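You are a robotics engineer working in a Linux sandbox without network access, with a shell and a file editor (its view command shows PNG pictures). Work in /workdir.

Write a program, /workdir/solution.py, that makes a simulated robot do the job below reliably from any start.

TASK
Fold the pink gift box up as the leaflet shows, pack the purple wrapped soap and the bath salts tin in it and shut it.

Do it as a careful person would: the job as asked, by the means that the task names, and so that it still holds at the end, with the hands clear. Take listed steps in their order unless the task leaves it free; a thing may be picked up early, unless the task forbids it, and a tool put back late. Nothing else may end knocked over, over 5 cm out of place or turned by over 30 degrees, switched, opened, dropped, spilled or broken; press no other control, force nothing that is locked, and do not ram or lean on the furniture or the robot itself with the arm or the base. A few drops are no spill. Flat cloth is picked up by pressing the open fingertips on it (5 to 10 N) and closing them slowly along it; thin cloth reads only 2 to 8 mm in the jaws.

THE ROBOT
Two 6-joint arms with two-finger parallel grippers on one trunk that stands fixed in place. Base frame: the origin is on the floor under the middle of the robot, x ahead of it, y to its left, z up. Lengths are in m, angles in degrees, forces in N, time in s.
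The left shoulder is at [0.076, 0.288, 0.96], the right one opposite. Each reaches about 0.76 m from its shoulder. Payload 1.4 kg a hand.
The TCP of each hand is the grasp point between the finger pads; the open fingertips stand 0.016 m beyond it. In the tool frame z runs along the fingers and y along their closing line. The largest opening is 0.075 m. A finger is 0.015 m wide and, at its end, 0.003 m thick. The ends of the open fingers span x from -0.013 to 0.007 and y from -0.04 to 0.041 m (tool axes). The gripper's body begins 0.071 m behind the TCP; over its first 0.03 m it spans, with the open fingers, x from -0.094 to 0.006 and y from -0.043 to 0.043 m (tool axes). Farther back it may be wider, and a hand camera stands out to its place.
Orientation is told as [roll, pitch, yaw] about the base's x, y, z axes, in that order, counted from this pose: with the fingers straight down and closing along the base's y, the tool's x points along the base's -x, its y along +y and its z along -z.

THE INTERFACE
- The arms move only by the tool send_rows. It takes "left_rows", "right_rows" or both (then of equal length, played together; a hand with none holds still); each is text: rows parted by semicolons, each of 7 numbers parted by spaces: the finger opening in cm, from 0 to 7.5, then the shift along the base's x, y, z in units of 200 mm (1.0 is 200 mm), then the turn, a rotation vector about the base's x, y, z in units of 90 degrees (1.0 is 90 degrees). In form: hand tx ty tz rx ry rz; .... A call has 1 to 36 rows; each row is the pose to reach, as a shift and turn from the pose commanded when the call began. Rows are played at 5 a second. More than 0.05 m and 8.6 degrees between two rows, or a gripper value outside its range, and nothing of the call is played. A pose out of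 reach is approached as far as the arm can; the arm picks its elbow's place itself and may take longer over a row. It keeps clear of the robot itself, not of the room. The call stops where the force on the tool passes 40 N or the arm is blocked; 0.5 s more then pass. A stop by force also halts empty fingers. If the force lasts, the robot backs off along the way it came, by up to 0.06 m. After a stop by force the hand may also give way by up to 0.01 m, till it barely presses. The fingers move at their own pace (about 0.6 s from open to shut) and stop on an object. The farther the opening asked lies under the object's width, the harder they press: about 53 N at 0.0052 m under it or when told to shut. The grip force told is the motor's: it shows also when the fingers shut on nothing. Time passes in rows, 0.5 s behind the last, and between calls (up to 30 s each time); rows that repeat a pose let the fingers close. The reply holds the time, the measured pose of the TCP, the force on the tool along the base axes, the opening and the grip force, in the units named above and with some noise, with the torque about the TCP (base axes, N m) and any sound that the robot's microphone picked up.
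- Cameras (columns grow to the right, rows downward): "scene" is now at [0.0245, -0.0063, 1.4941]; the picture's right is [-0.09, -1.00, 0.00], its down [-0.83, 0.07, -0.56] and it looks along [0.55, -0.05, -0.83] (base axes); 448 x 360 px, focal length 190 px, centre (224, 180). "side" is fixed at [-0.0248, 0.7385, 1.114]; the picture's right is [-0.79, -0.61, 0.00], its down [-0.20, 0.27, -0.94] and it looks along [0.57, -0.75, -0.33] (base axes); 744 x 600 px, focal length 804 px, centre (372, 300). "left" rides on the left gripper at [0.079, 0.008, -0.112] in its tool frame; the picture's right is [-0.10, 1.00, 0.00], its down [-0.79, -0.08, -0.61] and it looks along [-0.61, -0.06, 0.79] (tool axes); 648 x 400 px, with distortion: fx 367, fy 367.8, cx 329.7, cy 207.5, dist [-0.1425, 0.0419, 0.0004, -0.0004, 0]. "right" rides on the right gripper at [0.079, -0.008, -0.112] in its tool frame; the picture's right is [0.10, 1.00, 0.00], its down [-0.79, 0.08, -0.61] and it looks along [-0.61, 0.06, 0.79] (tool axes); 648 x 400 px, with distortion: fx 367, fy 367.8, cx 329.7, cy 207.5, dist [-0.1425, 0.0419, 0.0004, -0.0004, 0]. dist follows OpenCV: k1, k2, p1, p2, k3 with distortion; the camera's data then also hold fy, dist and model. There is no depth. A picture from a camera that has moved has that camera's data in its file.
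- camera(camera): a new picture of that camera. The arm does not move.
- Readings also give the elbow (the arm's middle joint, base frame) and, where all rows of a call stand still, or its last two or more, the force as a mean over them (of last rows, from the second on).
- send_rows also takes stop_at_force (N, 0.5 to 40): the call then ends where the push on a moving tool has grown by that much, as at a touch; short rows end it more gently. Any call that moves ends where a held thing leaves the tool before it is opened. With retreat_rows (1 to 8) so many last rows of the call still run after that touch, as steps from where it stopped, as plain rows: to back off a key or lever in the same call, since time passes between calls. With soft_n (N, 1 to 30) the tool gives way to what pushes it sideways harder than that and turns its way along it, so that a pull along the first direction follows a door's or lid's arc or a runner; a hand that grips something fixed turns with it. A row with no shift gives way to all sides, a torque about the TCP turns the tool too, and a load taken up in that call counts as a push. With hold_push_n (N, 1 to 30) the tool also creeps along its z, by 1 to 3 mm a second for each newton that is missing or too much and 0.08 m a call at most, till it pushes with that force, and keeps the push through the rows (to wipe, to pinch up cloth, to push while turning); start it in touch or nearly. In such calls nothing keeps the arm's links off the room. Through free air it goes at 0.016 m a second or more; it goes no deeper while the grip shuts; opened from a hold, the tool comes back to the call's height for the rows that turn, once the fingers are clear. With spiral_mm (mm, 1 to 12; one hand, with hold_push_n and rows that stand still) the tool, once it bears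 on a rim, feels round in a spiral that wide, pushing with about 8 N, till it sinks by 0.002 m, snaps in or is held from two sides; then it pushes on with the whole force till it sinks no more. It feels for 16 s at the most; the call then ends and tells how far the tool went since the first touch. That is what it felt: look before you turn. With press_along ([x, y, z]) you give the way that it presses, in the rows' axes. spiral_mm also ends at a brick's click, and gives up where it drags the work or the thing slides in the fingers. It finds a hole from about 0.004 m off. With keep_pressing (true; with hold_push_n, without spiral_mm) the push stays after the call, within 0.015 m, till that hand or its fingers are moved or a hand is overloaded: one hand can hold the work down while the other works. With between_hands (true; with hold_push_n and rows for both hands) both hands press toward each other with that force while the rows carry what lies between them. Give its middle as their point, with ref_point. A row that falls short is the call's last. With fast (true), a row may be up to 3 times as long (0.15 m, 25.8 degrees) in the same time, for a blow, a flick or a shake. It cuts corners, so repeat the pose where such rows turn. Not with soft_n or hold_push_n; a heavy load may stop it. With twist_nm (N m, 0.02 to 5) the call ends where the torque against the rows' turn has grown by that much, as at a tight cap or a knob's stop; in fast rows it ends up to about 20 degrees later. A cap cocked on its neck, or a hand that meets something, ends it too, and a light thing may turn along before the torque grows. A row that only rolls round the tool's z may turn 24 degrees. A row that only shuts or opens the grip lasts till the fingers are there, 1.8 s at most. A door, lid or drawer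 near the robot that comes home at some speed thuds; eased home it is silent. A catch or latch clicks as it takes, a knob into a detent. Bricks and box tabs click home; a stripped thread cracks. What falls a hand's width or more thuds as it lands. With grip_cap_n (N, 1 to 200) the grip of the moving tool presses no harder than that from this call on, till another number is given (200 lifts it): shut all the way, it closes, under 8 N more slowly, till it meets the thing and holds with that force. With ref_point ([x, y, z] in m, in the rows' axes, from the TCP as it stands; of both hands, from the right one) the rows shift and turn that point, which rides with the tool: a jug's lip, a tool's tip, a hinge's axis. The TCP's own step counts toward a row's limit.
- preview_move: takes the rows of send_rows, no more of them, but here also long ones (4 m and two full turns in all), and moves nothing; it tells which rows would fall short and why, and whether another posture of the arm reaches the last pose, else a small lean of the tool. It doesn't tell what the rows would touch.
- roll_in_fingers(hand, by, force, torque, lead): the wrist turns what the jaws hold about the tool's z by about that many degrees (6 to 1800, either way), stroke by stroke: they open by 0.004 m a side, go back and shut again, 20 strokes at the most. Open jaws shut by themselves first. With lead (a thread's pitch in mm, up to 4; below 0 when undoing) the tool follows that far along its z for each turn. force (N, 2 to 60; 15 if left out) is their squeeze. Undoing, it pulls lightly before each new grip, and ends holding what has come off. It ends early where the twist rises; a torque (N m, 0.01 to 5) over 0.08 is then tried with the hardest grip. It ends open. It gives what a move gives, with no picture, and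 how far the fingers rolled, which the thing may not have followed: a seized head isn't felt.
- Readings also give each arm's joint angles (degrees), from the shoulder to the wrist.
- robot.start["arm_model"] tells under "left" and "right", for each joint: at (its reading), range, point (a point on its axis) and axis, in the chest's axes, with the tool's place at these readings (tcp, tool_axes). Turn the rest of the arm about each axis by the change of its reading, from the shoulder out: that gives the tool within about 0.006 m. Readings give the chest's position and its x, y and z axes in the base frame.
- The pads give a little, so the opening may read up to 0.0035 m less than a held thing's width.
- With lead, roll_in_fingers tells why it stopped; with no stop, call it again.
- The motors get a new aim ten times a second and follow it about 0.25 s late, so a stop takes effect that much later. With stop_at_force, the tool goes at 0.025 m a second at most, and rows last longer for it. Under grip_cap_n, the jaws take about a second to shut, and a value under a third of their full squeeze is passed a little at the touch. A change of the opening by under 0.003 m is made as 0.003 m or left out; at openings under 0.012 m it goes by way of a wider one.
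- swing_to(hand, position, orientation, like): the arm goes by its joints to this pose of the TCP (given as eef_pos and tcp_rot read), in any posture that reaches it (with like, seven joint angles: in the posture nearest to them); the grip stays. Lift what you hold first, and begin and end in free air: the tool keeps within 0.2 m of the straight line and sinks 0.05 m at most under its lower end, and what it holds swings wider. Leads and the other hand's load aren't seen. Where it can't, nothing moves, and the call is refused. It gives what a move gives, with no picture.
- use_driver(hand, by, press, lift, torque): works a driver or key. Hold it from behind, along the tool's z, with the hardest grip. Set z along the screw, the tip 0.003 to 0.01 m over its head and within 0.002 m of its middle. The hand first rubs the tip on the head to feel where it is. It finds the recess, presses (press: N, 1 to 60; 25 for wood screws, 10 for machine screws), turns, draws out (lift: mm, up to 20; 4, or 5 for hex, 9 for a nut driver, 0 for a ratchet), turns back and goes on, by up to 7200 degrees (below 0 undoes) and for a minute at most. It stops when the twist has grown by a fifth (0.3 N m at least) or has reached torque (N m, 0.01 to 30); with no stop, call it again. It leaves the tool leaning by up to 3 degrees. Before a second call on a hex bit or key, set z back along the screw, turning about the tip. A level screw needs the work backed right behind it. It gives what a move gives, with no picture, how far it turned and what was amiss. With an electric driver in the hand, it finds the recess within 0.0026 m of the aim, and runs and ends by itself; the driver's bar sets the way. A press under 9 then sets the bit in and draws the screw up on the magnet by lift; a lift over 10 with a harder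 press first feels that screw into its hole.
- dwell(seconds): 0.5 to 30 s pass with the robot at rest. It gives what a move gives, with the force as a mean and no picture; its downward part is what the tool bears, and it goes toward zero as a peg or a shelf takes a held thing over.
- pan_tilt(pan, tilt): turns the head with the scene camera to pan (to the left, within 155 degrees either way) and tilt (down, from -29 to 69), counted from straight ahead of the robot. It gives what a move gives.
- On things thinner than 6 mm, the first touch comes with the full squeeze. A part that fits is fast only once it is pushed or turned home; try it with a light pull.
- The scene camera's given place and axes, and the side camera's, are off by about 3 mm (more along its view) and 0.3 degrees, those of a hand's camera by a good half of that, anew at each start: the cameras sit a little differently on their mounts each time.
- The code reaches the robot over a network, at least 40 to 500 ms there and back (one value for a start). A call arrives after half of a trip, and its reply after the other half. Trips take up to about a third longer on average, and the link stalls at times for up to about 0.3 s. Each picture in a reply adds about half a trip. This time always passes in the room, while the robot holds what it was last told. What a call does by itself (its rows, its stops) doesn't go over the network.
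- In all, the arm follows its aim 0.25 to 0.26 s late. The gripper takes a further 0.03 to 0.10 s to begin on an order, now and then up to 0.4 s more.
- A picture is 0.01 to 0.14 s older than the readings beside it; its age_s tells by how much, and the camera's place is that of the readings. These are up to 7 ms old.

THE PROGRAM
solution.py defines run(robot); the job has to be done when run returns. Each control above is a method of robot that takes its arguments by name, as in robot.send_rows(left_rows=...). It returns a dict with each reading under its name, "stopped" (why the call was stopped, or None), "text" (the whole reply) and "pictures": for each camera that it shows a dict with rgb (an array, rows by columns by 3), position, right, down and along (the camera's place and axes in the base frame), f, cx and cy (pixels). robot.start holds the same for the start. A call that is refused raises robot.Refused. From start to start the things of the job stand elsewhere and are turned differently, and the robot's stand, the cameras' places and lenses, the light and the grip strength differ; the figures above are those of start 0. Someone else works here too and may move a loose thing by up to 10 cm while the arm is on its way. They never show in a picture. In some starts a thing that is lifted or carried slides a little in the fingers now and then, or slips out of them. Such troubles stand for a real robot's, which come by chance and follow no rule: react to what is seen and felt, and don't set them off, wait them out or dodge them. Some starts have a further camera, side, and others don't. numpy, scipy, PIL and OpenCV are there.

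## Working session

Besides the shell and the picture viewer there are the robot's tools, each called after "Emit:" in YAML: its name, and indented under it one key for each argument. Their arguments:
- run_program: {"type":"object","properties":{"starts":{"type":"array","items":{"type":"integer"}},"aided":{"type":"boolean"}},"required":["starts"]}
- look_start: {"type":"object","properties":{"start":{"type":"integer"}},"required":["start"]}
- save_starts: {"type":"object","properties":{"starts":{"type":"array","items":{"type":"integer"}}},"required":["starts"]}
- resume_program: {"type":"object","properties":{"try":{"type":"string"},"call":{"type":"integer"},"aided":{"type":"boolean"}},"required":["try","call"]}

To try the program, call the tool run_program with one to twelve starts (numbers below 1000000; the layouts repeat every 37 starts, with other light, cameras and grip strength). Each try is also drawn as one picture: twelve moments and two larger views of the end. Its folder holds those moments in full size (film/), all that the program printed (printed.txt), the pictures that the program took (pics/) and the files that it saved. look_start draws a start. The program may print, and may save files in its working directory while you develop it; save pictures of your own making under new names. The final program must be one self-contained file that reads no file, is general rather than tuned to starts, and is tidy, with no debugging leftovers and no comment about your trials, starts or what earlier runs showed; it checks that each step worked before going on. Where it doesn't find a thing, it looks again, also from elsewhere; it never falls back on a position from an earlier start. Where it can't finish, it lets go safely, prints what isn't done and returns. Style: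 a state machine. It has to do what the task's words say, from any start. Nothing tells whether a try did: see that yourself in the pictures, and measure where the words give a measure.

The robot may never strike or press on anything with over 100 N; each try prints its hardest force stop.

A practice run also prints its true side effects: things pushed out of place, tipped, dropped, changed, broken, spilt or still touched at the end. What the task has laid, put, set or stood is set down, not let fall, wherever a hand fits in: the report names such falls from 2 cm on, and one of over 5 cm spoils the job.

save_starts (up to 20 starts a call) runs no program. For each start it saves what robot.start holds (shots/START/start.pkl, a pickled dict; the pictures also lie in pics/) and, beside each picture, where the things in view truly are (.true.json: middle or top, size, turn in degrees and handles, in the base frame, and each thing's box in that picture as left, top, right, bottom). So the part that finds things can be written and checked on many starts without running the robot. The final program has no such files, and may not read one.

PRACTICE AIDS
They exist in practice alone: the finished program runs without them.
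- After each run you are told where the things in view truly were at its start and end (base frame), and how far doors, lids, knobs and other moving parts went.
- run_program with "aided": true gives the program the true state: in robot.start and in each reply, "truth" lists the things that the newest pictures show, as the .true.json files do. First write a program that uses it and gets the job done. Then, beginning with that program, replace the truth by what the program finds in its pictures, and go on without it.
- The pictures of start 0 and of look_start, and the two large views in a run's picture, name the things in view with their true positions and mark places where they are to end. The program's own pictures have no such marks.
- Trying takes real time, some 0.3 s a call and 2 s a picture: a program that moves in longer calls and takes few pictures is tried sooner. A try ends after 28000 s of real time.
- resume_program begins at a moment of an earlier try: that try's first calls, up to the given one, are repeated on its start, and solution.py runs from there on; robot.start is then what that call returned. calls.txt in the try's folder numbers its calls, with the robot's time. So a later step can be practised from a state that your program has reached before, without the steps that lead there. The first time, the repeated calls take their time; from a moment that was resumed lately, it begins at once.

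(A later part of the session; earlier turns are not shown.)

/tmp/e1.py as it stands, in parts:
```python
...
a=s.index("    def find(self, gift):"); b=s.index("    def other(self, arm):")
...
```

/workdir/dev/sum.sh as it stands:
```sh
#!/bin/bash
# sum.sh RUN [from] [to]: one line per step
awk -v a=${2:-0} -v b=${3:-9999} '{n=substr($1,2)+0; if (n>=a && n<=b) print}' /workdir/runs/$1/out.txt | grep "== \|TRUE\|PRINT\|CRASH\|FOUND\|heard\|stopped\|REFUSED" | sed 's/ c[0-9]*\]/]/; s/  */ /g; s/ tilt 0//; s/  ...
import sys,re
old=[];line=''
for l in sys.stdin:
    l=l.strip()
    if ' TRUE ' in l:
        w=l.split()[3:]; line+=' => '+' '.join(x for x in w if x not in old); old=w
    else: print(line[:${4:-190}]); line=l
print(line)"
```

```bash
cd /workdir; dev/sum.sh 105_start25 0 2000 210 | tail -60
```

```text
 => 482,136,721 y141.0
[22 t56] == CARRY for right side left roll=270 lean=0 y=0 c0 -> 408,136,722 y140.9 => 420,140,722 y145.0
[35 t104]  right side left f-1 t0 y=36 d8 m28 c0.19 => rs=25
[46 t134]  right side left f1 t0 y=12 d0 m36 c0.43 => 425,137,722 y146.0 rs=38
[61 t173]  right side left f1 t0 y=-12 d0 m36 c0.17 => rs=81
[71 t215] == CARRY for left side left right side f-1 t0 y=0 c0 -> 413,218,721 y25.6 rs= => 405,222,722 y27.0 rs=80
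[81 t252]  left side left f1 t0 y=-12 d8 m28 c0.08
[88 t271] stopped: stopped in row 10 (left hand): the force on the tool passed its limit at 40 N (the reading
[88 t271] PRINT Setback: stopped in row 10 (left hand): the force on the tool passed its limit at 40 N (the readings are from after the stop) => 409,224,722 ls=18
[92 t282]  left side left f1 t0 y=-12 d0 m36 c0.22 => 415,227,722 ls=30
[103 t314]  left side left f1 t0 y=-12 d0 m44 c0.17 => ls=58
[113 t348]  left side left f1 t0 y=-12 d0 m28 c0.11 => 416,227,722 ls=82
[122 t392]  right back ear left f-1 t-85 y=-3 c0.04 | right left side f-1 t40 y=25 c0.24
[140 t436]  right back ear left f-1 t-85 y=-3 c0.04 | right left side f1 t20 y=25 c0.24 => 415,230,722 rbe=87 ls=81
[158 t494]  left front ear right f1 t-105 y=-3 c0.69 | left right side f-1 t0 y=20 c0.01 => 415,229,722 ls=80 lfe=63
[179 t561] == CARRY for right front ear left right side f-1 t0 y=0 c0 -> 395,152,721 y-32.4 rs => 392,149,722 y-32.0
[190 t600]  right front ear right f1 t85 y=3 c0.14 | left left side f-1 t-0 y=-20 c0.04 => 391,150,722 rs=81 rfe=62 ls=78
[208 t658]  left back ear left f-1 t85 y=3 c0.03 | right right side f1 t-20 y=-25 c0.12 => 392,152,722 ls=75 lbe=88
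[226 t716]  roll the front wall in right f-1 t15 y=30 c0.69 | left left side f-1 t-0 y=-20 c0.06
[247 t768] stopped: stopped in row 4 (right hand): the held thing left the tool; the commanded pose is now the
[254 t778] ['heard: click, click'] => 395,157,722 y-30.0 fw=90 wt=81 iw=98 rs=89 rfe=90 ls=89 lfe=90
[268 t821]  click the front wall home left f1 t0 y=0 c0.03 => fw=89 wt=86 iw=93
[287 t877] == CARRY for back wall up left right side f-1 t0 y=0 c0 -> 399,80,721 y15.4 fw=9 => 397,77,722 y16.0
[297 t925]  back wall up right c0.25 | left c0.04 => 393,92,767 tilt 40 fw=90 bw=40 rbe=90 lbe=90
[314 t994] == CARRY for left wing left right side f-1 t0.60 y=0 c0 -> 403,92,766 y0.7 base= => 398,94,767 y1.0 39 fw=89
[325 t1032]  left wing left f1 t0 y=0 d8 m20 c0.08 => lw=22
[336 t1064]  left wing left f-1 t0 y=0 d0 m36 c0.17 => lw=44
[347 t1098]  left wing left f-1 t0 y=0 d0 m28 c0.15 => lw=93
[357 t1140] == CARRY for right wing left right side f-1 t0.52 y=0 c0 -> 492,105,766 y136.3 ba => 484,105,767 y136.0 40
[373 t1202]  right wing left f-1 t0 y=-12 d8 m20 c0.37 => rw=22 lw=92
[383 t1230] == CARRY for right wing right left side f1 t-0.04 y=-0 c0 -> 525,109,767 y120.9 ba => 522,104,767 y122.0 39 fw=90
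[394 t1266]  right wing left f1 t0 y=0 d0 m36 c0.30 => fw=89 bw=39 rw=50
[407 t1310]  right wing left f1 t0 y=0 d0 m28 c0.22 => rw=99
[418 t1360]  flap right f1 t0 y=0 d8 m20 c0.13 => 523,104,767 flap=20
[429 t1395]  flap right f1 t0 y=0 d8 m20 c0.21 => flap=42
[441 t1428]  flap right f1 t0 y=0 d0 m20 c0.11 => flap=64
[451 t1471]  stand the box on its base left right side f-1 t-15 y=0 c0.13 => 532,117,721 y121.0
[476 t1553] FOUND purple wrapped soap 541,-238,743 -79 | true [('539,-239,734', -79.0)]
[478 t1557] FOUND bath salts tin 461,-261,744 0 | true [('454,-250,734', -83.0)]
[478 t1557] == CARRY for pack the purple wrapped soap left right side f-1 t0 y=0 c0 -> 436,-3,721 y151.4 fw= => 439,7,721 y152.0
[488 t1596]  pack the purple wrapped soap right roll=0 lean=0 cant=6 c1.58 hand=right half=1 end=-90
[495 t1632] PRINT Setback: the purple wrapped soap is not where it was => 
[529 t1722] PRINT Setback: the purple wrapped soap is not to be seen => 
[567 t1837] PRINT Setback: the purple wrapped soap is not to be seen => 
[608 t1961] PRINT Setback: the purple wrapped soap is not to be seen => 
[648 t2076] PRINT Setback: the purple wrapped soap is not to be seen => 
[669 t2136] FOUND purple wrapped soap 542,-238,743 -79 | true [('539,-239,734', -79.0)]
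[669 t2136]  pack the purple wrapped soap right roll=0 lean=0 cant=6 c1.51 hand=right half=1 end=-90
[675 t2166] PRINT Setback: the purple wrapped soap is not where it was => 
[710 t2263] PRINT Setback: the purple wrapped soap is not to be seen => 
[718 t2290] FOUND purple wrapped soap 541,-235,743 -79 | true [('539,-239,734', -79.0)]
[718 t2290]  pack the purple wrapped soap right roll=0 lean=0 cant=6 c1.60 hand=right half=1 end=-90 => 
[778 t2468] PRINT Setback: the purple wrapped soap is not to be seen => 
[817 t2583] PRINT Setback: the purple wrapped soap is not to be seen => 
[857 t2701] PRINT Setback: the purple wrapped soap is not to be seen
[857 t2701] PRINT Not done: pack the purple wrapped soap and all that follows.
```

```bash
cd /workdir; cat src/60_bench.py; cat src/35_room.py
```

```text
# ---------------------------------------------------------------- keeping track of the box

WOBBLE = 0.002, 0.5
RANGES = {name: (-6, 120) for name in PANELS}


def convincing(fit):
    return fit.count > 50 and fit.share > 0.6 and not fit.missed


class Bench:
    """The workplace: the arms, the furniture, the box as it was last seen, and the looking that keeps them known."""

    def __init__(self, rig):
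        self.rig, self.arms, self.planner = rig, rig.arms, None
        self.box, self.gifts = Box(np.eye(4)), gifts()
        # Hinges that rest on the table or are locked, and the ranges of those that were moved since the last look.
        self.fixed, self.unsure, self.guesses = dict(self.box.angle), {}, []
        self.pressed, self.hunted, self.latest = 0, None, self.arms['left']
        self.random = np.random.default_rng(0)

    def survey(self, pan):
        """Finds the furniture and the box with the head's camera."""
        self.rig.call('pan_tilt', pan=pan, tilt=57)
        view = self.rig.picture()
        table, sure_of_table = find_table(view)
        leaflet, sure_of_leaflet = find_leaflet(view, table)
        view.hide(leaflet_corners(leaflet), 1)
        tray, sure_of_tray = find_tray(view, table)
        angle, states = self.box.angle, [self.box, *self.guesses[:2]]
        if angle['base'] + angle['back wall'] > 20:
            states.insert(1, self.box.bent({'base': angle['back wall'], 'back wall': angle['base']}))
        fit, state = max(((find_box(view, state, table), state) for state in states), key=lambda pair: pair[0].score)
        if min(sure_of_table, sure_of_leaflet, sure_of_tray) > 0.4:
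            self.planner = Planner(self.rig, table, leaflet, tray)
            self.planner.things.update({gift.name: gift.block(gift.place) for gift in self.gifts if gift.place is not None and gift.spot is None})
        if not self.planner or fit.count < 40 or fit.share < 0.4:
            raise Setback('the table, the leaflet, the tray or the box is not to be seen')
        self.guesses = [other for other in states + self.guesses[2:12] if other is not state]
        self.adopt(state.at(fit.box.place))

    def adopt(self, box):
        """Takes this for the state of the box. Of its base and its back wall, one lies on the table."""
        down, up = sorted(('base', 'back wall'), key=box.angle.get)
        self.fixed[down] = 0
        if box.angle[up] > 12:
            self.fixed.pop(up, None)
        self.box = box.bent(self.fixed)

    def boxes(self):
        """The states of the box that a hand must keep clear of."""
        return [self.box, *(guess.at(self.box.place) for guess in self.guesses[:1])]

    def travel(self, arm, pose, opening=None):
        """Takes an arm through free air to a pose. The fingers move only there, lest they catch the card."""
        arm.chain, arm.contact, self.latest = arm.calibrated or arm.chain, TIP, arm
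        opening = arm.opening if opening is None else opening
        path = self.planner.path(arm, pose, max(opening, arm.width()), self.boxes())
        keys = [Key(pose, push=NONE) for pose in arm.chain.poses(path)]
        if arm.load is not None:
            return arm.go(*keys, step=0.02, carrying=True)
        if abs(opening - arm.opening) > 0.001:
            keys += [Key(opening=opening)] * 3
        arm.go(*keys, step=0.04, turn_step=7.5, grip_cap_n=200)
        if opening < 0.001 and arm.width() > 0.0015:
            arm.withdraw()
            raise Setback('the fingers have caught on something')
        if (arm.adrift or np.linalg.norm(arm.miss()) > 0.015) and self.planner.free_room(arm, arm.goal[None], opening, self.boxes())[0] > 0.8:
            arm.swing(pose)

    def park(self, *arms):
        for arm in arms:
            if steps_in(gap(arm.aim(), HOME[arm.hand]), 0.03, 10) > 1:
                self.travel(arm, HOME[arm.hand])

    def release(self):
        """Sets down what a hand carries, and backs both hands away from the card, the one that holds it last."""
        for arm in (self.latest, self.other(self.latest)):
            with contextlib.suppress(Setback):
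                if arm.load is not None and arm.width() > 0.03:
                    arm.go(raised(arm.aim(), TABLE + 0.006 - apply(arm.aim(), arm.load.grid())[:, 2].min()), step=0.005, stop_at_force=8)
            arm.load = None
            if self.planner and (arm.push.any() or self.planner.free_room(arm, arm.joints()[None], arm.width(), self.boxes())[0] < 1):
                arm.withdraw()

    def clear_hands(self):
        for arm in self.arms.values():
            with contextlib.suppress(Setback):
                self.park(arm)

    def locked(self):
        """Whether the front wall stands and both its tabs have clicked, or it has borne pressing thrice. It then holds the sides too."""
        if self.box.angle['front wall'] < 80:
            self.rig.clicks = self.pressed = 0
        if self.rig.clicks + self.pressed < 3 or not self.pressed:
            return False
        self.fixed.update(zip(FRONT, (89.5, 86, 93)), **dict.fromkeys(FRONT_EARS, 90), **dict.fromkeys(SIDES, 89))
        self.box = self.box.bent(self.fixed)
        return True

    def holds(self, gift):
        x, y, _ = np.abs(apply(inv(self.box.place), gift.place[:3, 3]))
        return x < 0.06 and y < 0.045

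    def find(self, gift):
        """Looks for a gift, each time from where the likeliest of the places not yet seen show best."""
        def near(place, spread):
            return np.exp(-np.sum((spots - place[:3, 3])[:, :2] ** 2, 1) / (2 * spread ** 2)) * (0.03 / spread) ** 2

        things, self.hunted = self.planner.things, gift
        things.pop(gift.name, None)
        spots = apply(self.planner.edge, patch(np.arange(0.02, 0.48, 0.025), np.arange(-0.6, 0.6, 0.025))) + 0.023 * EZ
        odds = near(things['tray'].pose, 0.045) + 0.2 * near(things['tray'].pose, 0.12) + 0.1 * near(self.box.place, 0.15) + 0.001
        if gift.place is not None:
            odds += 5 * near(gift.place, 0.015) + near(gift.place, 0.06) + near(self.box.place, 0.04)
        gift.place = gift.spot = None
        for _ in range(16):
            spot, likely = spots[odds.argmax()], np.argsort(-odds)[:60]
            plans = [view for arm in self.arms.values() if arm.calibrated for view in self.viewpoints(arm, spot, 0.2, 0.34, 20)]
            if not plans:
                odds *= 1 - 0.4 * near(shift(spot), 0.03)
                continue
            view = self.take(max(plans, key=lambda view: 3 * np.average(self.shows(view, spots[likely]), weights=odds[likely])
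                                 - 0.12 * view.distance))
            odds *= 1 - 0.9 * self.shows(view, spots)
            found = gift.find([view], spot, 0.25)
            if found is not None and gift.place is None and self.shows(view, found[None, :3, 3])[0] < 0.5:
                gift.place, odds = found, odds + 5 * odds.max() * near(found, 0.015)
            elif found is not None:
                gift.place, self.hunted = found, None
                if self.holds(gift):
                    gift.spot = apply(inv(self.box.place), found[:3, 3])
                else:
                    things[gift.name] = gift.block(found)
                return
        gift.place = None
        raise Setback(f'the {gift.name} is not to be seen')

    def shows(self, view, spots):
        """How well a view would show a gift at each of these spots: from 0 to 1."""
        pixels, depth = view.project(spots[:, None] + ring(0.04, 10))
        unhidden = self.box.cast(view.pose[:3, 3], view.rays(pixels.reshape(-1, 2)))[0].reshape(depth.shape) * depth < 1
        rays = view.pose[:3, 3] - spots
        steep = np.clip(0.3 + rays[:, 2] / np.linalg.norm(rays, axis=1), 0, 1)
        return np.mean(view.read(view.clear, pixels) * unhidden * (depth > 0.05), 1) ** 3 * steep

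    def other(self, arm):
        return self.arms[OTHER[arm.hand]]

    def hinges(self, free=3.0):
        """How far each hinge may be from the angle that it is believed to have."""
        return {name: 8.0 if name in self.unsure else 0.7 if name in self.fixed else free for name in PANELS}

    def expect(self, angles, *guesses, low=-30, high=30):
        """Notes the angles that hinges should have after a step, and others that they may have if it failed."""
        for name, angle in angles.items():
            self.fixed.pop(name, None)
            self.unsure[name] = max(min(angle + low, self.box.angle[name] - 6), -6), angle + high
        self.box, self.guesses = self.box.bent(angles), [self.box.bent(guess) for guess in guesses]

    def doubt(self, names):
        """Has the next look measure anew the hinges that carry these panels, unless they are fixed."""
        carriers = [name for name in PANELS if family(name) & set(names) and name not in self.fixed]
        self.expect({name: self.box.angle[name] for name in carriers})

    def approach(self, arm, pose, opening):
        """Brings a hand near the card, makes sure that the card is still there, and corrects the arm by what it sees."""
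        self.travel(arm, pose, opening)
        self.glance(arm)

    def glance(self, arm):
        """An arm that twice running fails to see the box where it should is calibrated anew."""
        view = arm.picture()
        fit = refine([view], self.box, 0.0015, self.hinges(1.5), WOBBLE)
        if fit.share < 0.65:
            wider = refine([view], self.box, 0.0015, self.hinges(1.5), (0.01, 1.5), (40, 28, 18, 10, 5, 3))
            fit = wider if wider.share > 0.65 and wider.count > 30 else fit
        arm.misses = arm.misses + 1 if fit.expected > 40 and fit.share < 0.45 else 0
        if arm.misses:
            if arm.misses % 2 == 0:
                arm.calibrated = None
            self.doubt(fit.missed)
            raise Setback('the box is not as it was')
        arm.chain = arm.chain.adjusted(0, fit.views[0].pose @ inv(view.pose))
        self.box = fit.box.bent(self.fixed)

    def viewpoints(self, arm, target, near=0.17, far=0.32, count=40):
        """Postures in free air from which the arm's camera sees a point, and the views from them."""
        draw, n = self.random.uniform, 30 * count
        lean = np.radians(draw(0, 45, n)) * way(draw(0, 360, n))
        R = (Rotation.from_rotvec(np.c_[lean.real, lean.imag, np.zeros(n)]) * Rotation.from_rotvec(draw(0, 2 * np.pi, (n, 1)) * EZ)).as_matrix() @ DOWN
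        spot = apply(arm.lens, np.c_[draw(-0.35, 0.35, n), draw(-0.35, -0.05, n), np.ones(n)] * draw(near, far, (n, 1)))
        poses = np.tile(np.eye(4), (n, 1, 1))
        poses[:, :3, :3], poses[:, :3, 3] = R, target - np.einsum('nij,nj->ni', R, spot)
        joints, ease = arm.chain.ease(poses)
        joints = joints[(ease > 0.5) & (poses[:, 2, 3] > TABLE + 0.09)][:3 * count]
        if len(joints):
            joints = joints[self.planner.free_room(arm, joints, 0.075, self.boxes()) > 1.2][:count]
        return [self.view_from(arm, posture) for posture in joints]

    @staticmethod
    def view_from(arm, joints):
        view = copy.copy(arm.sight)
        view.arm, view.joints, view.pose = arm, joints, arm.chain.poses(joints)[0] @ arm.lens
        view.distance = np.abs(joints - arm.goal) @ [1, 1, 1, 0.5, 0.5, 0.3]
        return view

    def take(self, plan):
        """Takes the picture that a planned view stands for."""
        if plan.distance > 0.01:
            self.travel(plan.arm, plan.arm.chain.poses(plan.joints)[0], 0.0)
        return plan.arm.picture()

    def calibrate(self, arm):
        """Fits the offsets of an arm's joints, its place and its camera's mount to pictures of the box."""
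        self.park(self.other(arm))
        seen, tried, values = [], [], np.zeros(18)
        for _ in range(14):
            target = self.box.rim[self.random.integers(len(RIM.point))] * 0.4 + self.box.rim.mean(0) * 0.6
            plans = self.viewpoints(arm, target, *((0.17, 0.32) if seen else (0.27, 0.38)))
            if not plans:
                continue
            plan = max(plans, key=lambda view: min(len(view.edges(self.box, 3).depth), 45 if seen else 999) / 30 - 0.15 * view.distance
                       + min((np.linalg.norm((view.joints - joints) * [2, 2, 2, 1, 1, 0.5]) for joints in tried), default=0))
            tried.append(plan.joints)
            fit = self.register(self.take(plan), 0.03 if len(seen) > 1 else 0.07)
            if fit.count > 50 and fit.share > 0.65:
                seen.append(fit)
                values, misfits = fit_arm(arm, seen, values, self.box.place[:3, 3])
                if np.sum(misfits < 3) >= 8:
                    arm.calibrated = arm.chain
                    return
        arm.chain, arm.lens = arm.nominal, arm.mount
        raise Setback(f'the {arm.hand} arm could not be calibrated')

    def register(self, view, reach):
        """Fits the pose of a view that may be far off to the box."""
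        found = copy.copy(view)
        found.pose = self.box.place @ inv(relocate([view], self.box, reach, 12).place) @ view.pose
        fits = [refine([start], self.box, 1e-5, self.hinges(1.0), (0.02, 4), (30, 20, 12, 8, 5, 3)) for start in (view, found)]
        return max(fits, key=lambda fit: fit.score)

    def look(self):
        """Takes pictures, each from where it tells the most, till the box is known again."""
        arms, views, known = [arm for arm in self.arms.values() if arm.calibrated], [], 0
        for arm in arms:
            arm.chain = arm.calibrated
        wanted = np.r_[0.001, 0.001, 0.007, np.radians([1.5 if name in self.unsure else 4 for name in PANELS])]
        prior = np.diag(spreads(0.02, self.hinges(), WOBBLE)[:OWN] ** -2.0)
        for attempt in range(6):
            moved = np.isin(RIM.panel, [PANELS.index(name) for name in self.unsure or PANELS])
            plans = [self.view_from(arm, arm.goal) for arm in arms if not views]
            plans += [view for arm in arms for view in self.viewpoints(arm, self.box.rim[moved].mean(0) * 0.6 + self.box.rim.mean(0) * 0.4, count=20)]
            if not plans:
                continue
            gains = [foreseen(view, self.box, WOBBLE) for view in plans]
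            doubts = [np.sqrt(np.diag(np.linalg.inv(prior + known + gain))) for gain, _ in gains]
            worth = [np.log(min(count, 130) + 1) - np.log(np.maximum(doubt / wanted, 1)).sum() - 0.12 * view.distance - 0.3 * (view.distance > 0.01)
                     for view, doubt, (_, count) in zip(plans, doubts, gains)]
            views = views[-3:] + [self.take(plans[np.argmax(worth)])]
            known = known * 0.7 + gains[np.argmax(worth)][0]
            fit = self.explain(views)
            if fit.count > 50 and fit.share > 0.6:
                surprises = {name: RANGES[name] for name in set(PANELS) - {*self.unsure, *self.fixed, 'base'}
                             if abs(fit.box.angle[name] - self.box.angle[name]) > 12}
                self.unsure.update(surprises)
                self.adopt(fit.box)
                settled = not surprises and all(fit.doubt[name] < 2.5 for name in self.unsure)
                if (convincing(fit) or attempt > 2) and (settled or attempt > 1):
                    self.unsure, self.guesses = {}, []
                    return
        raise Setback('the box is lost')

    def explain(self, views):
        """The state of the box that agrees best with the views."""
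        def polished(box, slide=0.005):
            return refine(views, box, slide, self.hinges(), WOBBLE)

        def scanned(fit, ranges):
            box = fit.box
            for name in PANELS:
                if name in ranges:
                    box = scan(fit.views, box, name, *ranges[name])
            return max(fit, polished(box), key=lambda fit: fit.score)

        best, moving = polished(self.box), set().union(*map(family, self.unsure)) if len(self.unsure) < 3 else ()
        guesses = sorted(self.guesses, key=lambda guess: -sum(view.agreement(guess.at(best.box.place)) for view in best.views))
        for reach, swing in ((0, 0), (0.03, 12), (0.13, 45)):
            for box in [self.box, *(guess.at(self.box.place) for guess in guesses[:3])]:
                fit = scanned(polished(relocate(views, box, reach, swing, skip=moving) if reach else box), self.unsure)
                best = max(best, fit, key=lambda fit: fit.score)
            if best.missed and best.share > 0.5:
                best = scanned(best, {name: RANGES[name] for name in best.missed if name not in ('base', 'wall top', *self.fixed)})
            if convincing(best):
                break
        return best


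def fit_arm(arm, fits, values, centre):
    """Sets the arm's calibration by the fitted poses of its views; gives the values and each view's misfit."""
    def use(x):
        arm.chain = arm.nominal.adjusted(x[:6], shift(x[12:15]) @ about(centre, x[15:]))
        arm.lens = frame(turn(x[9:12]), x[6:9]) @ arm.mount

    def misfits(x):
        use(x)
        return np.einsum('nij,nj->ni', weights, [gap(fit.views[0].pose, pose) for fit, pose in zip(fits, arm.chain.poses(joints) @ arm.lens)])

    joints, prior = np.array([fit.views[0].joints for fit in fits]), np.repeat([0.05, 0.05, 0.002, 0.005, 0.012, 0.015], 3)
    unmodelled = np.diag(np.repeat([0.0008, 0.003], 3) ** 2)
    weights = np.array([np.linalg.inv(np.linalg.cholesky(fit.covariance[OWN:, OWN:] + unmodelled)) for fit in fits])
    values = least_squares(lambda x: np.r_[misfits(x).ravel(), x / prior], values, loss='soft_l1', f_scale=2, x_scale=prior).x
    return values, np.sqrt(np.mean(misfits(values) ** 2, 1))
# ---------------------------------------------------------------- finding the furniture, the box and the gifts

LEAFLET = SimpleNamespace(width=0.425, height=0.26, back=0.15)
TRAY = np.array([0.19, 0.14])


def patch(xs, ys):
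    return np.array([(x, y, 0.0) for x in xs for y in ys])


def template(*parts):
    """Points and weights from pairs of points and their weight in all."""
    return np.vstack([p for p, _ in parts]), np.concatenate([np.full(len(p), w / len(p)) for p, w in parts])


def find_table(view):
    """Frame of the table's near edge, where the dark floor ends."""
    along = np.linspace(-0.45, 0.45, 40)
    image = np.clip((view.colours(1.0)[0] - 135) / 50, -1, 1) * view.clear
    parts = template((patch((0.006, 0.02, 0.04), along), 1), (patch((-0.006, -0.02, -0.04), along), -1))
    return search([view], [image], *parts, lying(0.3, 0, 0, TABLE), (0.2, 0), 12, turn_step=3)


def find_leaflet(view, table):
    """Frame of the leaflet's foot: paper beyond it, wood before and beside it."""
    half = LEAFLET.width / 2
    sheet = patch((0.03, 0.1, 0.25, 0.5), np.linspace(0.008 - half, half - 0.008, 14))
    beside = patch((0.03, 0.1, 0.25, 0.4), (-half - 0.01, -half - 0.025, half + 0.01, half + 0.025))
    sheet, beside = (p[:, :1] * [LEAFLET.back, 0, LEAFLET.height] + p * EY for p in (sheet, beside))
    parts = template((sheet, -1), (beside, 0.4), (patch((-0.008, -0.022), np.linspace(-half, half, 16)), 0.6))
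    r, g, b = view.colours(1.0)
    wood = np.clip(((r + g) / 2 - b - 48) / 15, -1, 1) * view.clear
    return search([view], [wood], *parts, table @ shift((0.4, 0, 0)), (0.14, 0.35), 24, 0.015)


def outline(size, beyond, count=8):
    x, y = np.asarray(size) / 2 + beyond
    return np.r_[patch((-x, x), np.linspace(-y, y, count)), patch(np.linspace(-x, x, count), (-y, y))]


def find_tray(view, table):
    """Frame of the tray: a dark rectangle on the bright table."""
    red = view.colours(1.0)[0]
    bright = np.median(view.read(red, view.project(apply(table, patch(np.linspace(0.03, 0.3, 8), np.linspace(-0.4, 0.4, 20))))[0]))
    parts = template((outline(TRAY, -0.008), -1), (outline(TRAY, 0.009), 1))
    image = np.clip((red / bright - 0.72) / 0.12, -1, 1) * view.clear
    return search([view], [image], *parts, table @ shift((0.2, -0.05, 0)), (0.16, 0.45), 90, 0.015, 10)


def leaflet_corners(leaflet):
    return apply(leaflet, [(t * LEAFLET.back, y * LEAFLET.width / 2, t * LEAFLET.height) for t in (0, 1) for y in (-1, 1)])


def find_box(view, box, table):
    """Fits the box, folded as it is, to the scene camera's view of the whole table."""
    starts = [relocate([view], box.at(lying(table[0, 3] + 0.15, 0.1, yaw)), (0.2, 0.42), 45, (0.02, 9)) for yaw in range(0, 360, 90)]
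    fits = [refine([view], start, 0.01, dict.fromkeys(PANELS, 0.1), (1e-5, 1e-3), (4, 3, 2)) for start in starts]
    return max(fits, key=lambda fit: fit.score)


def ring(radius, count=16):
    return np.array([(p.real, p.imag, 0) for p in radius * way(np.arange(count) * 360 / count)])


class Gift:
    """A thing to pack. tint tells its colour from all others, and marks is the pattern of that colour on its top."""

    def __init__(self, name, size, force, tint, marks):
        self.name, self.size, self.force, self.tint, self.marks = name, np.array(size), force, tint, marks
        self.round = size[0] == size[1]
        # Its place on the table, or where it lies in the box's frame once it is packed.
        self.place = self.spot = None

    def find(self, views, near, reach):
        """The frame of its top, if the views show it."""
        images = [np.clip(self.tint(*view.colours(1.2)), -1, 1) * view.clear for view in views]
        near = lying(*near[:2], 0, TABLE + 0.003 + self.size[2])
        place, score = search(views, images, *self.marks, near, reach, 0 if self.round else 90, 0.008, 10)
        return place if score > 0.45 else None

    def block(self, place):
        return Block(place, -self.size * [0.5, 0.5, 1], self.size * [0.5, 0.5, 0])


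def gifts():
    soap = np.array([0.084, 0.052])
    return [Gift('purple wrapped soap', (*soap, 0.02), 15, lambda r, g, b: (np.minimum(b - g, 2 * (b - r) + 15) - 22) / 10,
                 template((outline(soap, -0.003), 1), (outline(soap, 0.022), -0.3), (outline(soap, -0.017), -0.3))),
            Gift('bath salts tin', (0.056, 0.056, 0.021), 40, lambda r, g, b: (g - r - 13) / 8,
                 template((ring(0.023), 1), (ring(0.017), 0.3), (ring(0.031), -1)))]
```

```bash
cd /workdir; ls runs/105_start25/my_* | awk -F'my_' '{print $2}' | awk -F_ '$1>=470' | tr '\n' ' ' | cut -c1-1500; python3 - <<'EOF'
import cv2, glob, numpy as np
fs=[f for f in sorted(glob.glob('/workdir/runs/105_start25/my_*')) if int(f.split('my_')[1][:4])>=474]
pick=[f for f in fs if int(f.split('my_')[1][:4]) in range(474,505)][:6]+[f for f in fs if int(f.split('my_')[1][:4]) in range(738,760)][:6]
ims=[cv2.putText(cv2.resize(cv2.imread(f),(486,300)),f.split('my_')[1],(5,20),0,0.6,(0,0,255),2) for f in pick]
while len(ims)%3: ims.append(ims[0]*0)
cv2.imwrite('/workdir/view/a.png',np.vstack([np.hstack(ims[i:i+3]) for i in range(0,len(ims),3)]))
EOF
```

```text
0470_right.jpg 0472_right.jpg 0474_left.jpg 0476_right.jpg 0478_left.jpg 0481_left.jpg 0488_left.jpg 0492_right.jpg 0495_right.jpg 0497_right.jpg 0499_right.jpg 0501_right.jpg 0503_left.jpg 0505_right.jpg 0507_left.jpg 0509_right.jpg 0511_left.jpg 0513_left.jpg 0515_left.jpg 0517_left.jpg 0519_left.jpg 0521_left.jpg 0523_left.jpg 0525_right.jpg 0527_left.jpg 0529_left.jpg 0533_scene.jpg 0535_right.jpg 0537_right.jpg 0539_right.jpg 0541_right.jpg 0543_right.jpg 0545_right.jpg 0547_right.jpg 0549_right.jpg 0551_right.jpg 0553_right.jpg 0555_right.jpg 0557_right.jpg 0559_left.jpg 0561_right.jpg 0563_right.jpg 0565_right.jpg 0567_right.jpg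 0571_scene.jpg 0573_left.jpg 0575_right.jpg 0577_right.jpg 0579_right.jpg 0581_right.jpg 0583_left.jpg 0585_left.jpg 0587_left.jpg 0589_right.jpg 0592_right.jpg 0595_left.jpg 0597_left.jpg 0599_right.jpg 0601_right.jpg 0604_right.jpg 0606_left.jpg 0608_left.jpg 0612_scene.jpg 0614_right.jpg 0616_left.jpg 0618_right.jpg 0620_right.jpg 0622_right.jpg 0624_left.jpg 0626_left.jpg 0628_left.jpg 0630_right.jpg 0632_left.jpg 0634_left.jpg 0636_right.jpg 0638_left.jpg 0640_left.jpg 0642_left.jpg 0644_left.jpg 0646_left.jpg 0648_left.jpg 0653_scene.jpg 0656_right.jpg 0659_right.jpg 0661_right.jpg 0663_right.jpg 0665_right.jpg 0667_right.jpg 0669_right.jpg 0672_right.jpg 0675_right.jpg 0677_right.jpg 0679_right.jpg 0681_right.jpg 0683_right.jpg 0685_right.jpg 0687_right.jpg 0689_right.jpg 0692_right.jpg 0694_left.jpg 0696_right.jpg 0698_right.jpg 0700_ri
```

View /workdir/view/a.png

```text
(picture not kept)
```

```bash
cd /workdir; sed -n 1,135p src/30_vision.py; grep -n "def search" -A32 src/30_vision.py
```

```text
# ---------------------------------------------------------------- fitting the card to pictures

class View:
    """A picture freed of its lens distortion, with the pose that its camera is believed to have."""

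    def __init__(self, picture, pose):
        rgb, self.pose, self.f = picture['rgb'], pose, picture['f']
        centre = np.array([picture['cx'], picture['cy']]) - 0.5
        lens = np.array([[self.f, 0, centre[0]], [0, picture.get('fy', self.f), centre[1]], [0, 0, 1]])
        border = np.array([48, 24]) * ('dist' in picture)
        self.centre, self.size = centre + border, np.array(rgb.shape[1::-1]) + 2 * border
        plain = np.array([[self.f, 0, self.centre[0]], [0, self.f, self.centre[1]], [0, 0, 1]])
        maps = cv2.initUndistortRectifyMap(lens, np.array(picture.get('dist', np.zeros(5)), float), None, plain,
                                           tuple(map(int, self.size)), cv2.CV_32FC1)
        self.rgb = cv2.remap(rgb, *maps, cv2.INTER_LINEAR, borderMode=cv2.BORDER_REPLICATE)
        self.clear = cv2.remap(np.pad(np.ones(np.subtract(rgb.shape[:2], 6), np.uint8), 3), *maps, cv2.INTER_NEAREST)
        r, g, b = self.colours(0.7)
        # Where the light burns the card out it is white, not pink.
        white, dark, purple = np.maximum(b - 205, 0), np.maximum(60 - r, 0), np.maximum(b - r - 20, 0)
        self.pink = np.clip(r + b - 2 * g + 0.8 * white - 0.5 * dark - 6 * purple, -25, 70)

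    def colours(self, blur):
        return cv2.split(cv2.GaussianBlur(self.rgb.astype(np.float32), (0, 0), blur))

    def project(self, points):
        """Pixels and depths."""
        p = apply(inv(self.pose), points)
        return p[..., :2] / np.maximum(p[..., 2:], 0.01) * self.f + self.centre, p[..., 2]

    def rays(self, pixels):
        return np.c_[(pixels - self.centre) / self.f, np.ones(len(pixels))] @ self.pose[:3, :3].T

    def on_level(self, pixels, z):
        rays = self.rays(pixels)
        return self.pose[:3, 3] + rays * ((z - self.pose[2, 3]) / np.minimum(rays[:, 2:], -1e-3))

    @staticmethod
    def read(image, pixels):
        rows = np.asarray(pixels, np.float32).reshape(-1, pixels.shape[-2], 2)
        if not rows.size:
            return np.zeros(pixels.shape[:-1], image.dtype)
        parts = [cv2.remap(image, rows[i:i + 30000], None, cv2.INTER_LINEAR) for i in range(0, len(rows), 30000)]
        return np.concatenate(parts).reshape(pixels.shape[:-1])

    def hide(self, points, margin=5):
        """Leaves out the part of the picture that a convex thing with these points covers."""
        pixels, depth = self.project(points)
        if (depth > 0.02).sum() > 2:
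            hull = cv2.convexHull(np.clip(pixels[depth > 0.02], -3000, 3000).astype(np.int32))
            cv2.fillConvexPoly(self.clear, hull, 0)
            cv2.polylines(self.clear, [hull], True, 0, 2 * margin)

    def edges(self, box, every=1):
        """The rim points at which this view should see pink end, each with the way out of the pink."""
        eye, R = self.pose[:3, 3], box.stack[RIM.panel[::every], :3, :3]
        up, out = np.r_[R[:, :, 2], -R[:, :, 2]], np.tile(np.einsum('nij,nj->ni', R, RIM.out[::every]), (2, 1))
        points = np.tile(box.rim[::every], (2, 1)) + up * HALF_CARD * MM
        pixels, depth = self.project(points)
        facing = np.maximum(np.sum(up * (eye - points), 1), np.sum(out * (eye - points), 1)) > 0
        i = np.flatnonzero(facing & (depth > 0.04) & (self.read(self.clear, pixels) > 0))
        along = self.project(points[i] + MM * np.cross(up[i], out[i]))[0] - pixels[i]
        scale = np.linalg.norm(along, axis=1) + 1e-9
        across = along[:, ::-1] * [1, -1] / scale[:, None]
        near, pink = (v.reshape(4, -1) for v in box.cast(eye, self.rays(np.vstack([pixels[i] + d * across for d in (-1, 1, -6, 6)]))))
        keep = (pink[0] != pink[1]) & (pink[2] != pink[3]) & (near[:2].max(0) * (depth[i] - 0.004) < 1) & (scale * depth[i] > 0.25 * MM * self.f)
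        i, across = i[keep], (across * np.where(pink[:1].T, 1, -1))[keep]
        return SimpleNamespace(point=points[i], pixel=pixels[i], depth=depth[i], across=across,
                               panel=np.tile(RIM.panel[::every], 2)[i],
                               length=np.tile(RIM.length[::every], 2)[i] * scale[keep] * every / MM)

    def steps(self, edges, reach):
        """Offsets across the edges, and by how much the pink drops at each."""
        offsets = np.arange(-reach - 1.5, reach + 1.51, 0.5)
        line = edges.pixel[:, None] + offsets[:, None] * edges.across[:, None]
        along = edges.across[:, None, ::-1] * [1, -1]
        pink = np.mean([self.read(self.pink, line + t * along) for t in (-4, -2, 0, 2, 4)], 0)
        seen = self.read(self.clear, line)
        drop = (pink[:, :-6] + pink[:, 1:-5] - pink[:, 5:-1] - pink[:, 6:]) / 2
        return offsets[3:-3], drop * seen[:, :-6] * seen[:, 6:]

    def odds(self):
        """From -1 where there is no card to 1 where there is."""
        return np.clip((cv2.GaussianBlur(self.pink, (0, 0), 1.2) - 17) / 12, -1, 1) * self.clear

    def agreement(self, box, every=2):
        """Pixels of the card's edges that the picture bears out, less those that it does not, plus pink covered."""
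        edges = self.edges(box, every)
        offsets, drop = self.steps(edges, 2.5)
        found = (np.minimum(drop / 28, 1) * (1 - (offsets / 4) ** 2)).max(1, initial=0)
        grid = np.mgrid[4:self.size[0]:8, 4:self.size[1]:8].reshape(2, -1).T
        grid = grid[self.clear[grid[:, 1], grid[:, 0]] > 0]
        pink = box.cast(self.pose[:3, 3], self.rays(grid))[1]
        return edges.length @ (found - 0.4) + 2.5 * self.odds[grid[pink, 1], grid[pink, 0]].sum()


def search(views, images, points, weights, place, reach, swing, step=0.012, turn_step=8.0):
    """The place near a given one at which the weighted points gather the most of the images."""
    x, y, yaw = *place[:2, 3], heading(place)
    for _ in range(3):
        xs, ys, yaws = (c + np.arange(-np.ceil(r / s), np.ceil(r / s) + 1) * s for c, r, s in (
            (x, np.ravel(reach)[0], step), (y, np.ravel(reach)[-1], step), (yaw, swing, turn_step)))
        spots = np.array([(a, b, 0) for a in xs for b in ys])[:, None]
        scores = np.array([sum(view.read(image, view.project(apply(lying(0, 0, a, place[2, 3]), points) + spots)[0])
                               for view, image in zip(views, images)) @ weights for a in yaws])
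        i, j = np.unravel_index(scores.argmax(), scores.shape)
        x, y, yaw = *spots[j, 0, :2], yaws[i]
        reach, swing, step, turn_step = step, min(swing, turn_step), step / 3, turn_step / 3
    return lying(x, y, yaw, place[2, 3]), scores.max() / np.abs(weights).sum()


def relocate(views, box, reach, swing, steps=(0.01, 6), skip=()):
    """Finds the box, folded as it is, after it has moved."""
    keep = ~np.isin(RIM.panel, [PANELS.index(name) for name in skip])
    inward = np.einsum('nij,nj->ni', box.stack[RIM.panel, :3, :3], RIM.out) * 0.004
    points = apply(inv(box.place), (box.rim - inward)[keep])[::4]
    images = [np.minimum(view.odds, 2 * view.odds) for view in views]
    return box.at(search(views, images, points, np.ones(len(points)), box.place, reach, swing, *steps)[0])


OWN = 3 + len(PANELS)


def sensitivity(view, box, e):
    """How far each edge point moves across its edge (pixels) with the box's place, its hinges and the view's pose."""
    H = np.array([box.hinge(name) for name in PANELS])
    slope = np.c_[e.across * view.f, -np.sum(e.across * (e.pixel - view.centre), 1)] / e.depth[:, None] @ view.pose[:3, :3].T
    moments = np.cross(e.point[:, None] - H[:, :3, 3], slope[:, None])
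    return np.c_[slope[:, :2], np.cross(e.point - box.place[:3, 3], slope)[:, 2],
                 -np.einsum('nki,ki->nk', moments, H[:, :3, 1]) * CARRIES[e.panel],
                 -slope, -np.cross(e.point - view.pose[:3, 3], slope)]


def spreads(slide, hinges, wobble, views=1):
    return np.r_[slide, slide, slide / 0.15, np.radians([hinges[name] for name in PANELS]),
97:def search(views, images, points, weights, place, reach, swing, step=0.012, turn_step=8.0):
98-    """The place near a given one at which the weighted points gather the most of the images."""
99-    x, y, yaw = *place[:2, 3], heading(place)
100-    for _ in range(3):
101-        xs, ys, yaws = (c + np.arange(-np.ceil(r / s), np.ceil(r / s) + 1) * s for c, r, s in (
102-            (x, np.ravel(reach)[0], step), (y, np.ravel(reach)[-1], step), (yaw, swing, turn_step)))
103-        spots = np.array([(a, b, 0) for a in xs for b in ys])[:, None]
104-        scores = np.array([sum(view.read(image, view.project(apply(lying(0, 0, a, place[2, 3]), points) + spots)[0])
105-                               for view, image in zip(views, images)) @ weights for a in yaws])
106-        i, j = np.unravel_index(scores.argmax(), scores.shape)
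107-        x, y, yaw = *spots[j, 0, :2], yaws[i]
108-        reach, swing, step, turn_step = step, min(swing, turn_step), step / 3, turn_step / 3
109-    return lying(x, y, yaw, place[2, 3]), scores.max() / np.abs(weights).sum()
110-
111-
112-def relocate(views, box, reach, swing, steps=(0.01, 6), skip=()):
113-    """Finds the box, folded as it is, after it has moved."""
114-    keep = ~np.isin(RIM.panel, [PANELS.index(name) for name in skip])
115-    inward = np.einsum('nij,nj->ni', box.stack[RIM.panel, :3, :3], RIM.out) * 0.004
116-    points = apply(inv(box.place), (box.rim - inward)[keep])[::4]
117-    images = [np.minimum(view.odds, 2 * view.odds) for view in views]
118-    return box.at(search(views, images, points, np.ones(len(points)), box.place, reach, swing, *steps)[0])
119-
120-
121-OWN = 3 + len(PANELS)
122-
123-
124-def sensitivity(view, box, e):
125-    """How far each edge point moves across its edge (pixels) with the box's place, its hinges and the view's pose."""
126-    H = np.array([box.hinge(name) for name in PANELS])
127-    slope = np.c_[e.across * view.f, -np.sum(e.across * (e.pixel - view.centre), 1)] / e.depth[:, None] @ view.pose[:3, :3].T
128-    moments = np.cross(e.point[:, None] - H[:, :3, 3], slope[:, None])
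129-    return np.c_[slope[:, :2], np.cross(e.point - box.place[:3, 3], slope)[:, 2],
```

```bash
cd /workdir; dev/sum.sh 105_start18 0 2000 170 | tail -24; echo; dev/sum.sh 105_start23 0 2000 170 | tail -48
```

```text
[350 t1108]  back wall up left c0.16 | right c0.09 => 313,180,770 y179.0 tilt 43 fw=90 wt=75 iw=104 bw=43 lid=6 rbe=92 lbe=92
[368 t1184] == CARRY for left wing right left side f1 t1.68 y=-0 c0.01 -> 401,263,771 y149.6 ba => 401,261,770 y149.0 42 bw=42 lid=7 ls=89
[378 t1237] == CARRY for left wing left right side f-1 t-1.75 y=0 c0.01 -> 345,340,771 y14.5 bas => 348,339,770 y14.0 43 bw=43
[392 t1301]  left wing left f-1 t0 y=0 d8 m20 c0.06 => 348,337,769 42 bw=42 lid=6 lw=12
[403 t1330]  left wing left f-1 t0 y=0 d8 m28 c0.07 => 347,336,769 41 bw=41 lw=29
[415 t1364]  left wing left f-1 t0 y=0 d0 m36 c0.10 => 347,336,768 y15.0 lw=50
[426 t1392]  left wing left f-1 t0 y=0 d0 m28 c0.11 => 348,335,768 40 bw=40 lw=90
[436 t1435] == CARRY for right wing left right side f-1 t0.39 y=0 c0 -> 454,88,767 y60.1 base => 450,88,767 y61.0 39 bw=39 lid=7
[446 t1488]  right wing left f-1 t0 y=0 d2.80 m28 c0.54 => 451,89,767 lid=6
[458 t1542]  right wing left f-1 t0 y=0 d2.80 m28 c0.55 => 451,91,767
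[473 t1602]  right wing left f-1 t0 y=0 d2.80 m28 c0.54 => 452,93,767
[483 t1652]  right wing left f-1 t0 y=0 d2.80 m28 c0.54 => 453,93,767
[496 t1706]  right wing left f-1 t0 y=0 d2.80 m28 c0.54 => 454,94,767 y62.0
[509 t1759]  right wing left f-1 t0 y=0 d2.80 m28 c0.54 => 455,95,766 ls=88
[524 t1815]  right wing left f-1 t0 y=0 d2.80 m28 c0.54 => 456,97,766
[535 t1862]  right wing left f-1 t0 y=0 d2.80 m28 c0.54 => 456,97,767
[549 t1916]  right wing left f-1 t0 y=0 d2.80 m28 c0.54 => 457,98,767 y63.0
[564 t1973]  right wing left f-1 t0 y=0 d2.80 m28 c0.54 => 458,100,767
[575 t2018]  right wing left f-1 t0 y=0 d2.80 m28 c0.54 => 458,101,767
[589 t2068]  right wing left f-1 t0 y=0 d2.80 m28 c0.54 => 459,102,767 y64.0
[600 t2120]  right wing left f-1 t0 y=0 d2.80 m28 c0.54 => 460,103,767
[612 t2175]  right wing left f-1 t0 y=0 d2.80 m28 c0.54 => 460,104,767
[626 t2238] == give_up
[626 t2238] PRINT Not done: right wing and all that follows.

[329 t1083] ['heard: click, click'] => 398,309,722 fw=90 wt=81 iw=98 rs=90 rfe=90 rbe=76 ls=89 lfe=90
[341 t1117]  click the front wall home left f-1 t0 y=0 c0.03 => fw=89 wt=87 iw=93
[360 t1177]  back wall up left c0.13 | right c0.15 => 404,290,771 y-166.0 tilt 44 fw=90 wt=79 iw=100 bw=44 lid=4 rs=89 rbe=91 lbe=89
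[379 t1258] == CARRY for right wing left right side f1 t-1.84 y=0 c0.01 -> 413,322,771 y164.1 ba => 412,332,770 y164.0 43 bw=43 lid=5
[391 t1297]  right wing left f-1 t0 y=0 d8 m20 c0.13 => 413,334,769 y163.0 42 bw=42 lid=4 rw=19
[405 t1343]  right wing left f1 t0 y=0 d0 m36 c0.16 => 415,335,769 y164.0 41 bw=41 rw=33
[416 t1374]  right wing left f1 t0 y=0 d0 m36 c0.18 => 415,336,768 rw=59
[427 t1408]  right wing left f1 t0 y=0 d0 m20 c0.04 => 414,336,768 y163.0 rw=98
[437 t1454] == CARRY for left wing left left side f1 t0.10 y=-0 c0 -> 466,358,768 y43.3 bas => 466,367,768 y43.0 lid=5
[448 t1497]  left wing left f1 t0 y=-12 d8 m20 c0.10 => 468,366,768 y44.0 bw=40 lid=4 lw=18
[459 t1531]  left wing left f1 t0 y=-12 d8 m28 c0.16 => 470,366,768 40 lw=39
[470 t1562]  left wing left f-1 t0 y=0 d0 m28 c0.11 => 469,366,768 lw=67
[483 t1600]  left wing left f-1 t0 y=0 d0 m20 c0.03 => 469,369,768 y46.0 lw=99
[492 t1642] == CARRY for flap left right side f-1 t-0.04 y=0 c0 -> 485,357,768 y60.2 bas => 486,367,768 y61.0 lid=5
[504 t1675]  flap left f-1 t0 y=0 d8 m20 c0.11 => 487,367,768 lid=4 flap=18
[514 t1704]  flap left f-1 t0 y=0 d8 m20 c0.17 => 491,365,768 41 bw=41 flap=30
[524 t1738]  flap left f-1 t0 y=0 d0 m20 c0.04 => 494,363,768 flap=32
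[535 t1777]  flap left f-1 t0 y=0 d0 m20 c0.03 => 515,352,769 flap=33
[549 t1831]  flap left f-1 t0 y=0 d0 m20 c0.02 => 522,349,769
[560 t1860]  flap left f-1 t0 y=0 d0 m20 c0.02 => 530,345,769 flap=34
[571 t1888]  flap left f-1 t0 y=0 d0 m20 c0.03 => 531,343,769 y60.0 flap=38
[583 t1922]  flap left f-1 t0 y=0 d0 m20 c0.02 => 531,343,768 flap=46
[593 t1950] == CARRY for stand the box on its base left right side f-1 t-0.36 y=0 c0 -> 511,341,768 y45.7 bas => 514,346,768 y46.0
[602 t1975]  stand the box on its base left left side f1 t15 y=-0 c0.16 => 516,337,723 y47.0 2 bw=39 lid=6 ls=92
[614 t2012] FOUND purple wrapped soap 469,-90,743 -61 | true [('482,-80,734', -59.0)]
[616 t2021] FOUND bath salts tin 398,-139,744 0 | true [('405,-119,734', -63.0)]
[616 t2021] == CARRY for pack the purple wrapped soap left left side f1 t-0 y=-0 c0 -> 435,92,721 y33.1 fw=9 => 438,101,721 y33.0 bw=38 ls=91
[627 t2063]  pack the purple wrapped soap right roll=0 lean=0 cant=-6 c1.46 hand=right half=-1 end=-90 => 438,102,721
[649 t2129] FOUND purple wrapped soap 405,79,743 -56 packed | true [('412,87,733', -55.0)]
[649 t2129]  pack the bath salts tin left roll=300 lean=-25 cant=0 c0.20 hand=left half=1 end=0 => 
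[672 t2191] FOUND bath salts tin 454,115,744 0 packed | true [('457,123,733', 29.0)]
[672 t2191]  shut the lid right c0.23 | left f-1 t-15 y=0 c0.13 => 430,104,721 y29.0 bw=49 lid=51 flap=36 rw=97 lbe=90 lw=98
[717 t2313]  shut the lid right c0.23 | left f-1 t0 y=0 c0.03 => 411,121,721 y20.0 flap=38 rs=90 rbe=89 lbe=89
[759 t2428]  shut the lid right c0.18 | left f-1 t0 y=0 c0
[764 t2450] PRINT Setback: the box is not as it was => 412,115,721 bw=52 lid=53
[770 t2480]  shut the lid right c0.17 | left f-1 t0 y=0 c0
[775 t2499] PRINT Setback: the box is not as it was => 
[777 t2504]  shut the lid right c0.18 | left f-1 t0 y=0 c0
[801 t2601]  shut the lid right c0.18 | left f-1 t0 y=0 c0 => 418,112,721 y18.0 bw=49 lid=51 lbe=90
[841 t2710] == finish => 
[853 t2781]  shut the lid right c0.18 | left f-1 t0 y=0 c0
[858 t2814] PRINT Setback: the box is not as it was => 
[865 t2834]  shut the lid right c0.18 | left f-1 t0 y=0 c0
[899 t2900] PRINT Setback: the flap does not go in => 410,114,721 y14.0 bw=50 lid=52 flap=39 lbe=89
[901 t2904]  shut the lid right c0.19 | left f-1 t0 y=0 c0
[935 t2967] PRINT Setback: the flap does not go in => 412,111,721 bw=52 lid=53 flap=50 rbe=88 rw=95 lbe=90
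[937 t2971] == give_up
[937 t2971] PRINT Not done: shut the lid and all that follows.
```

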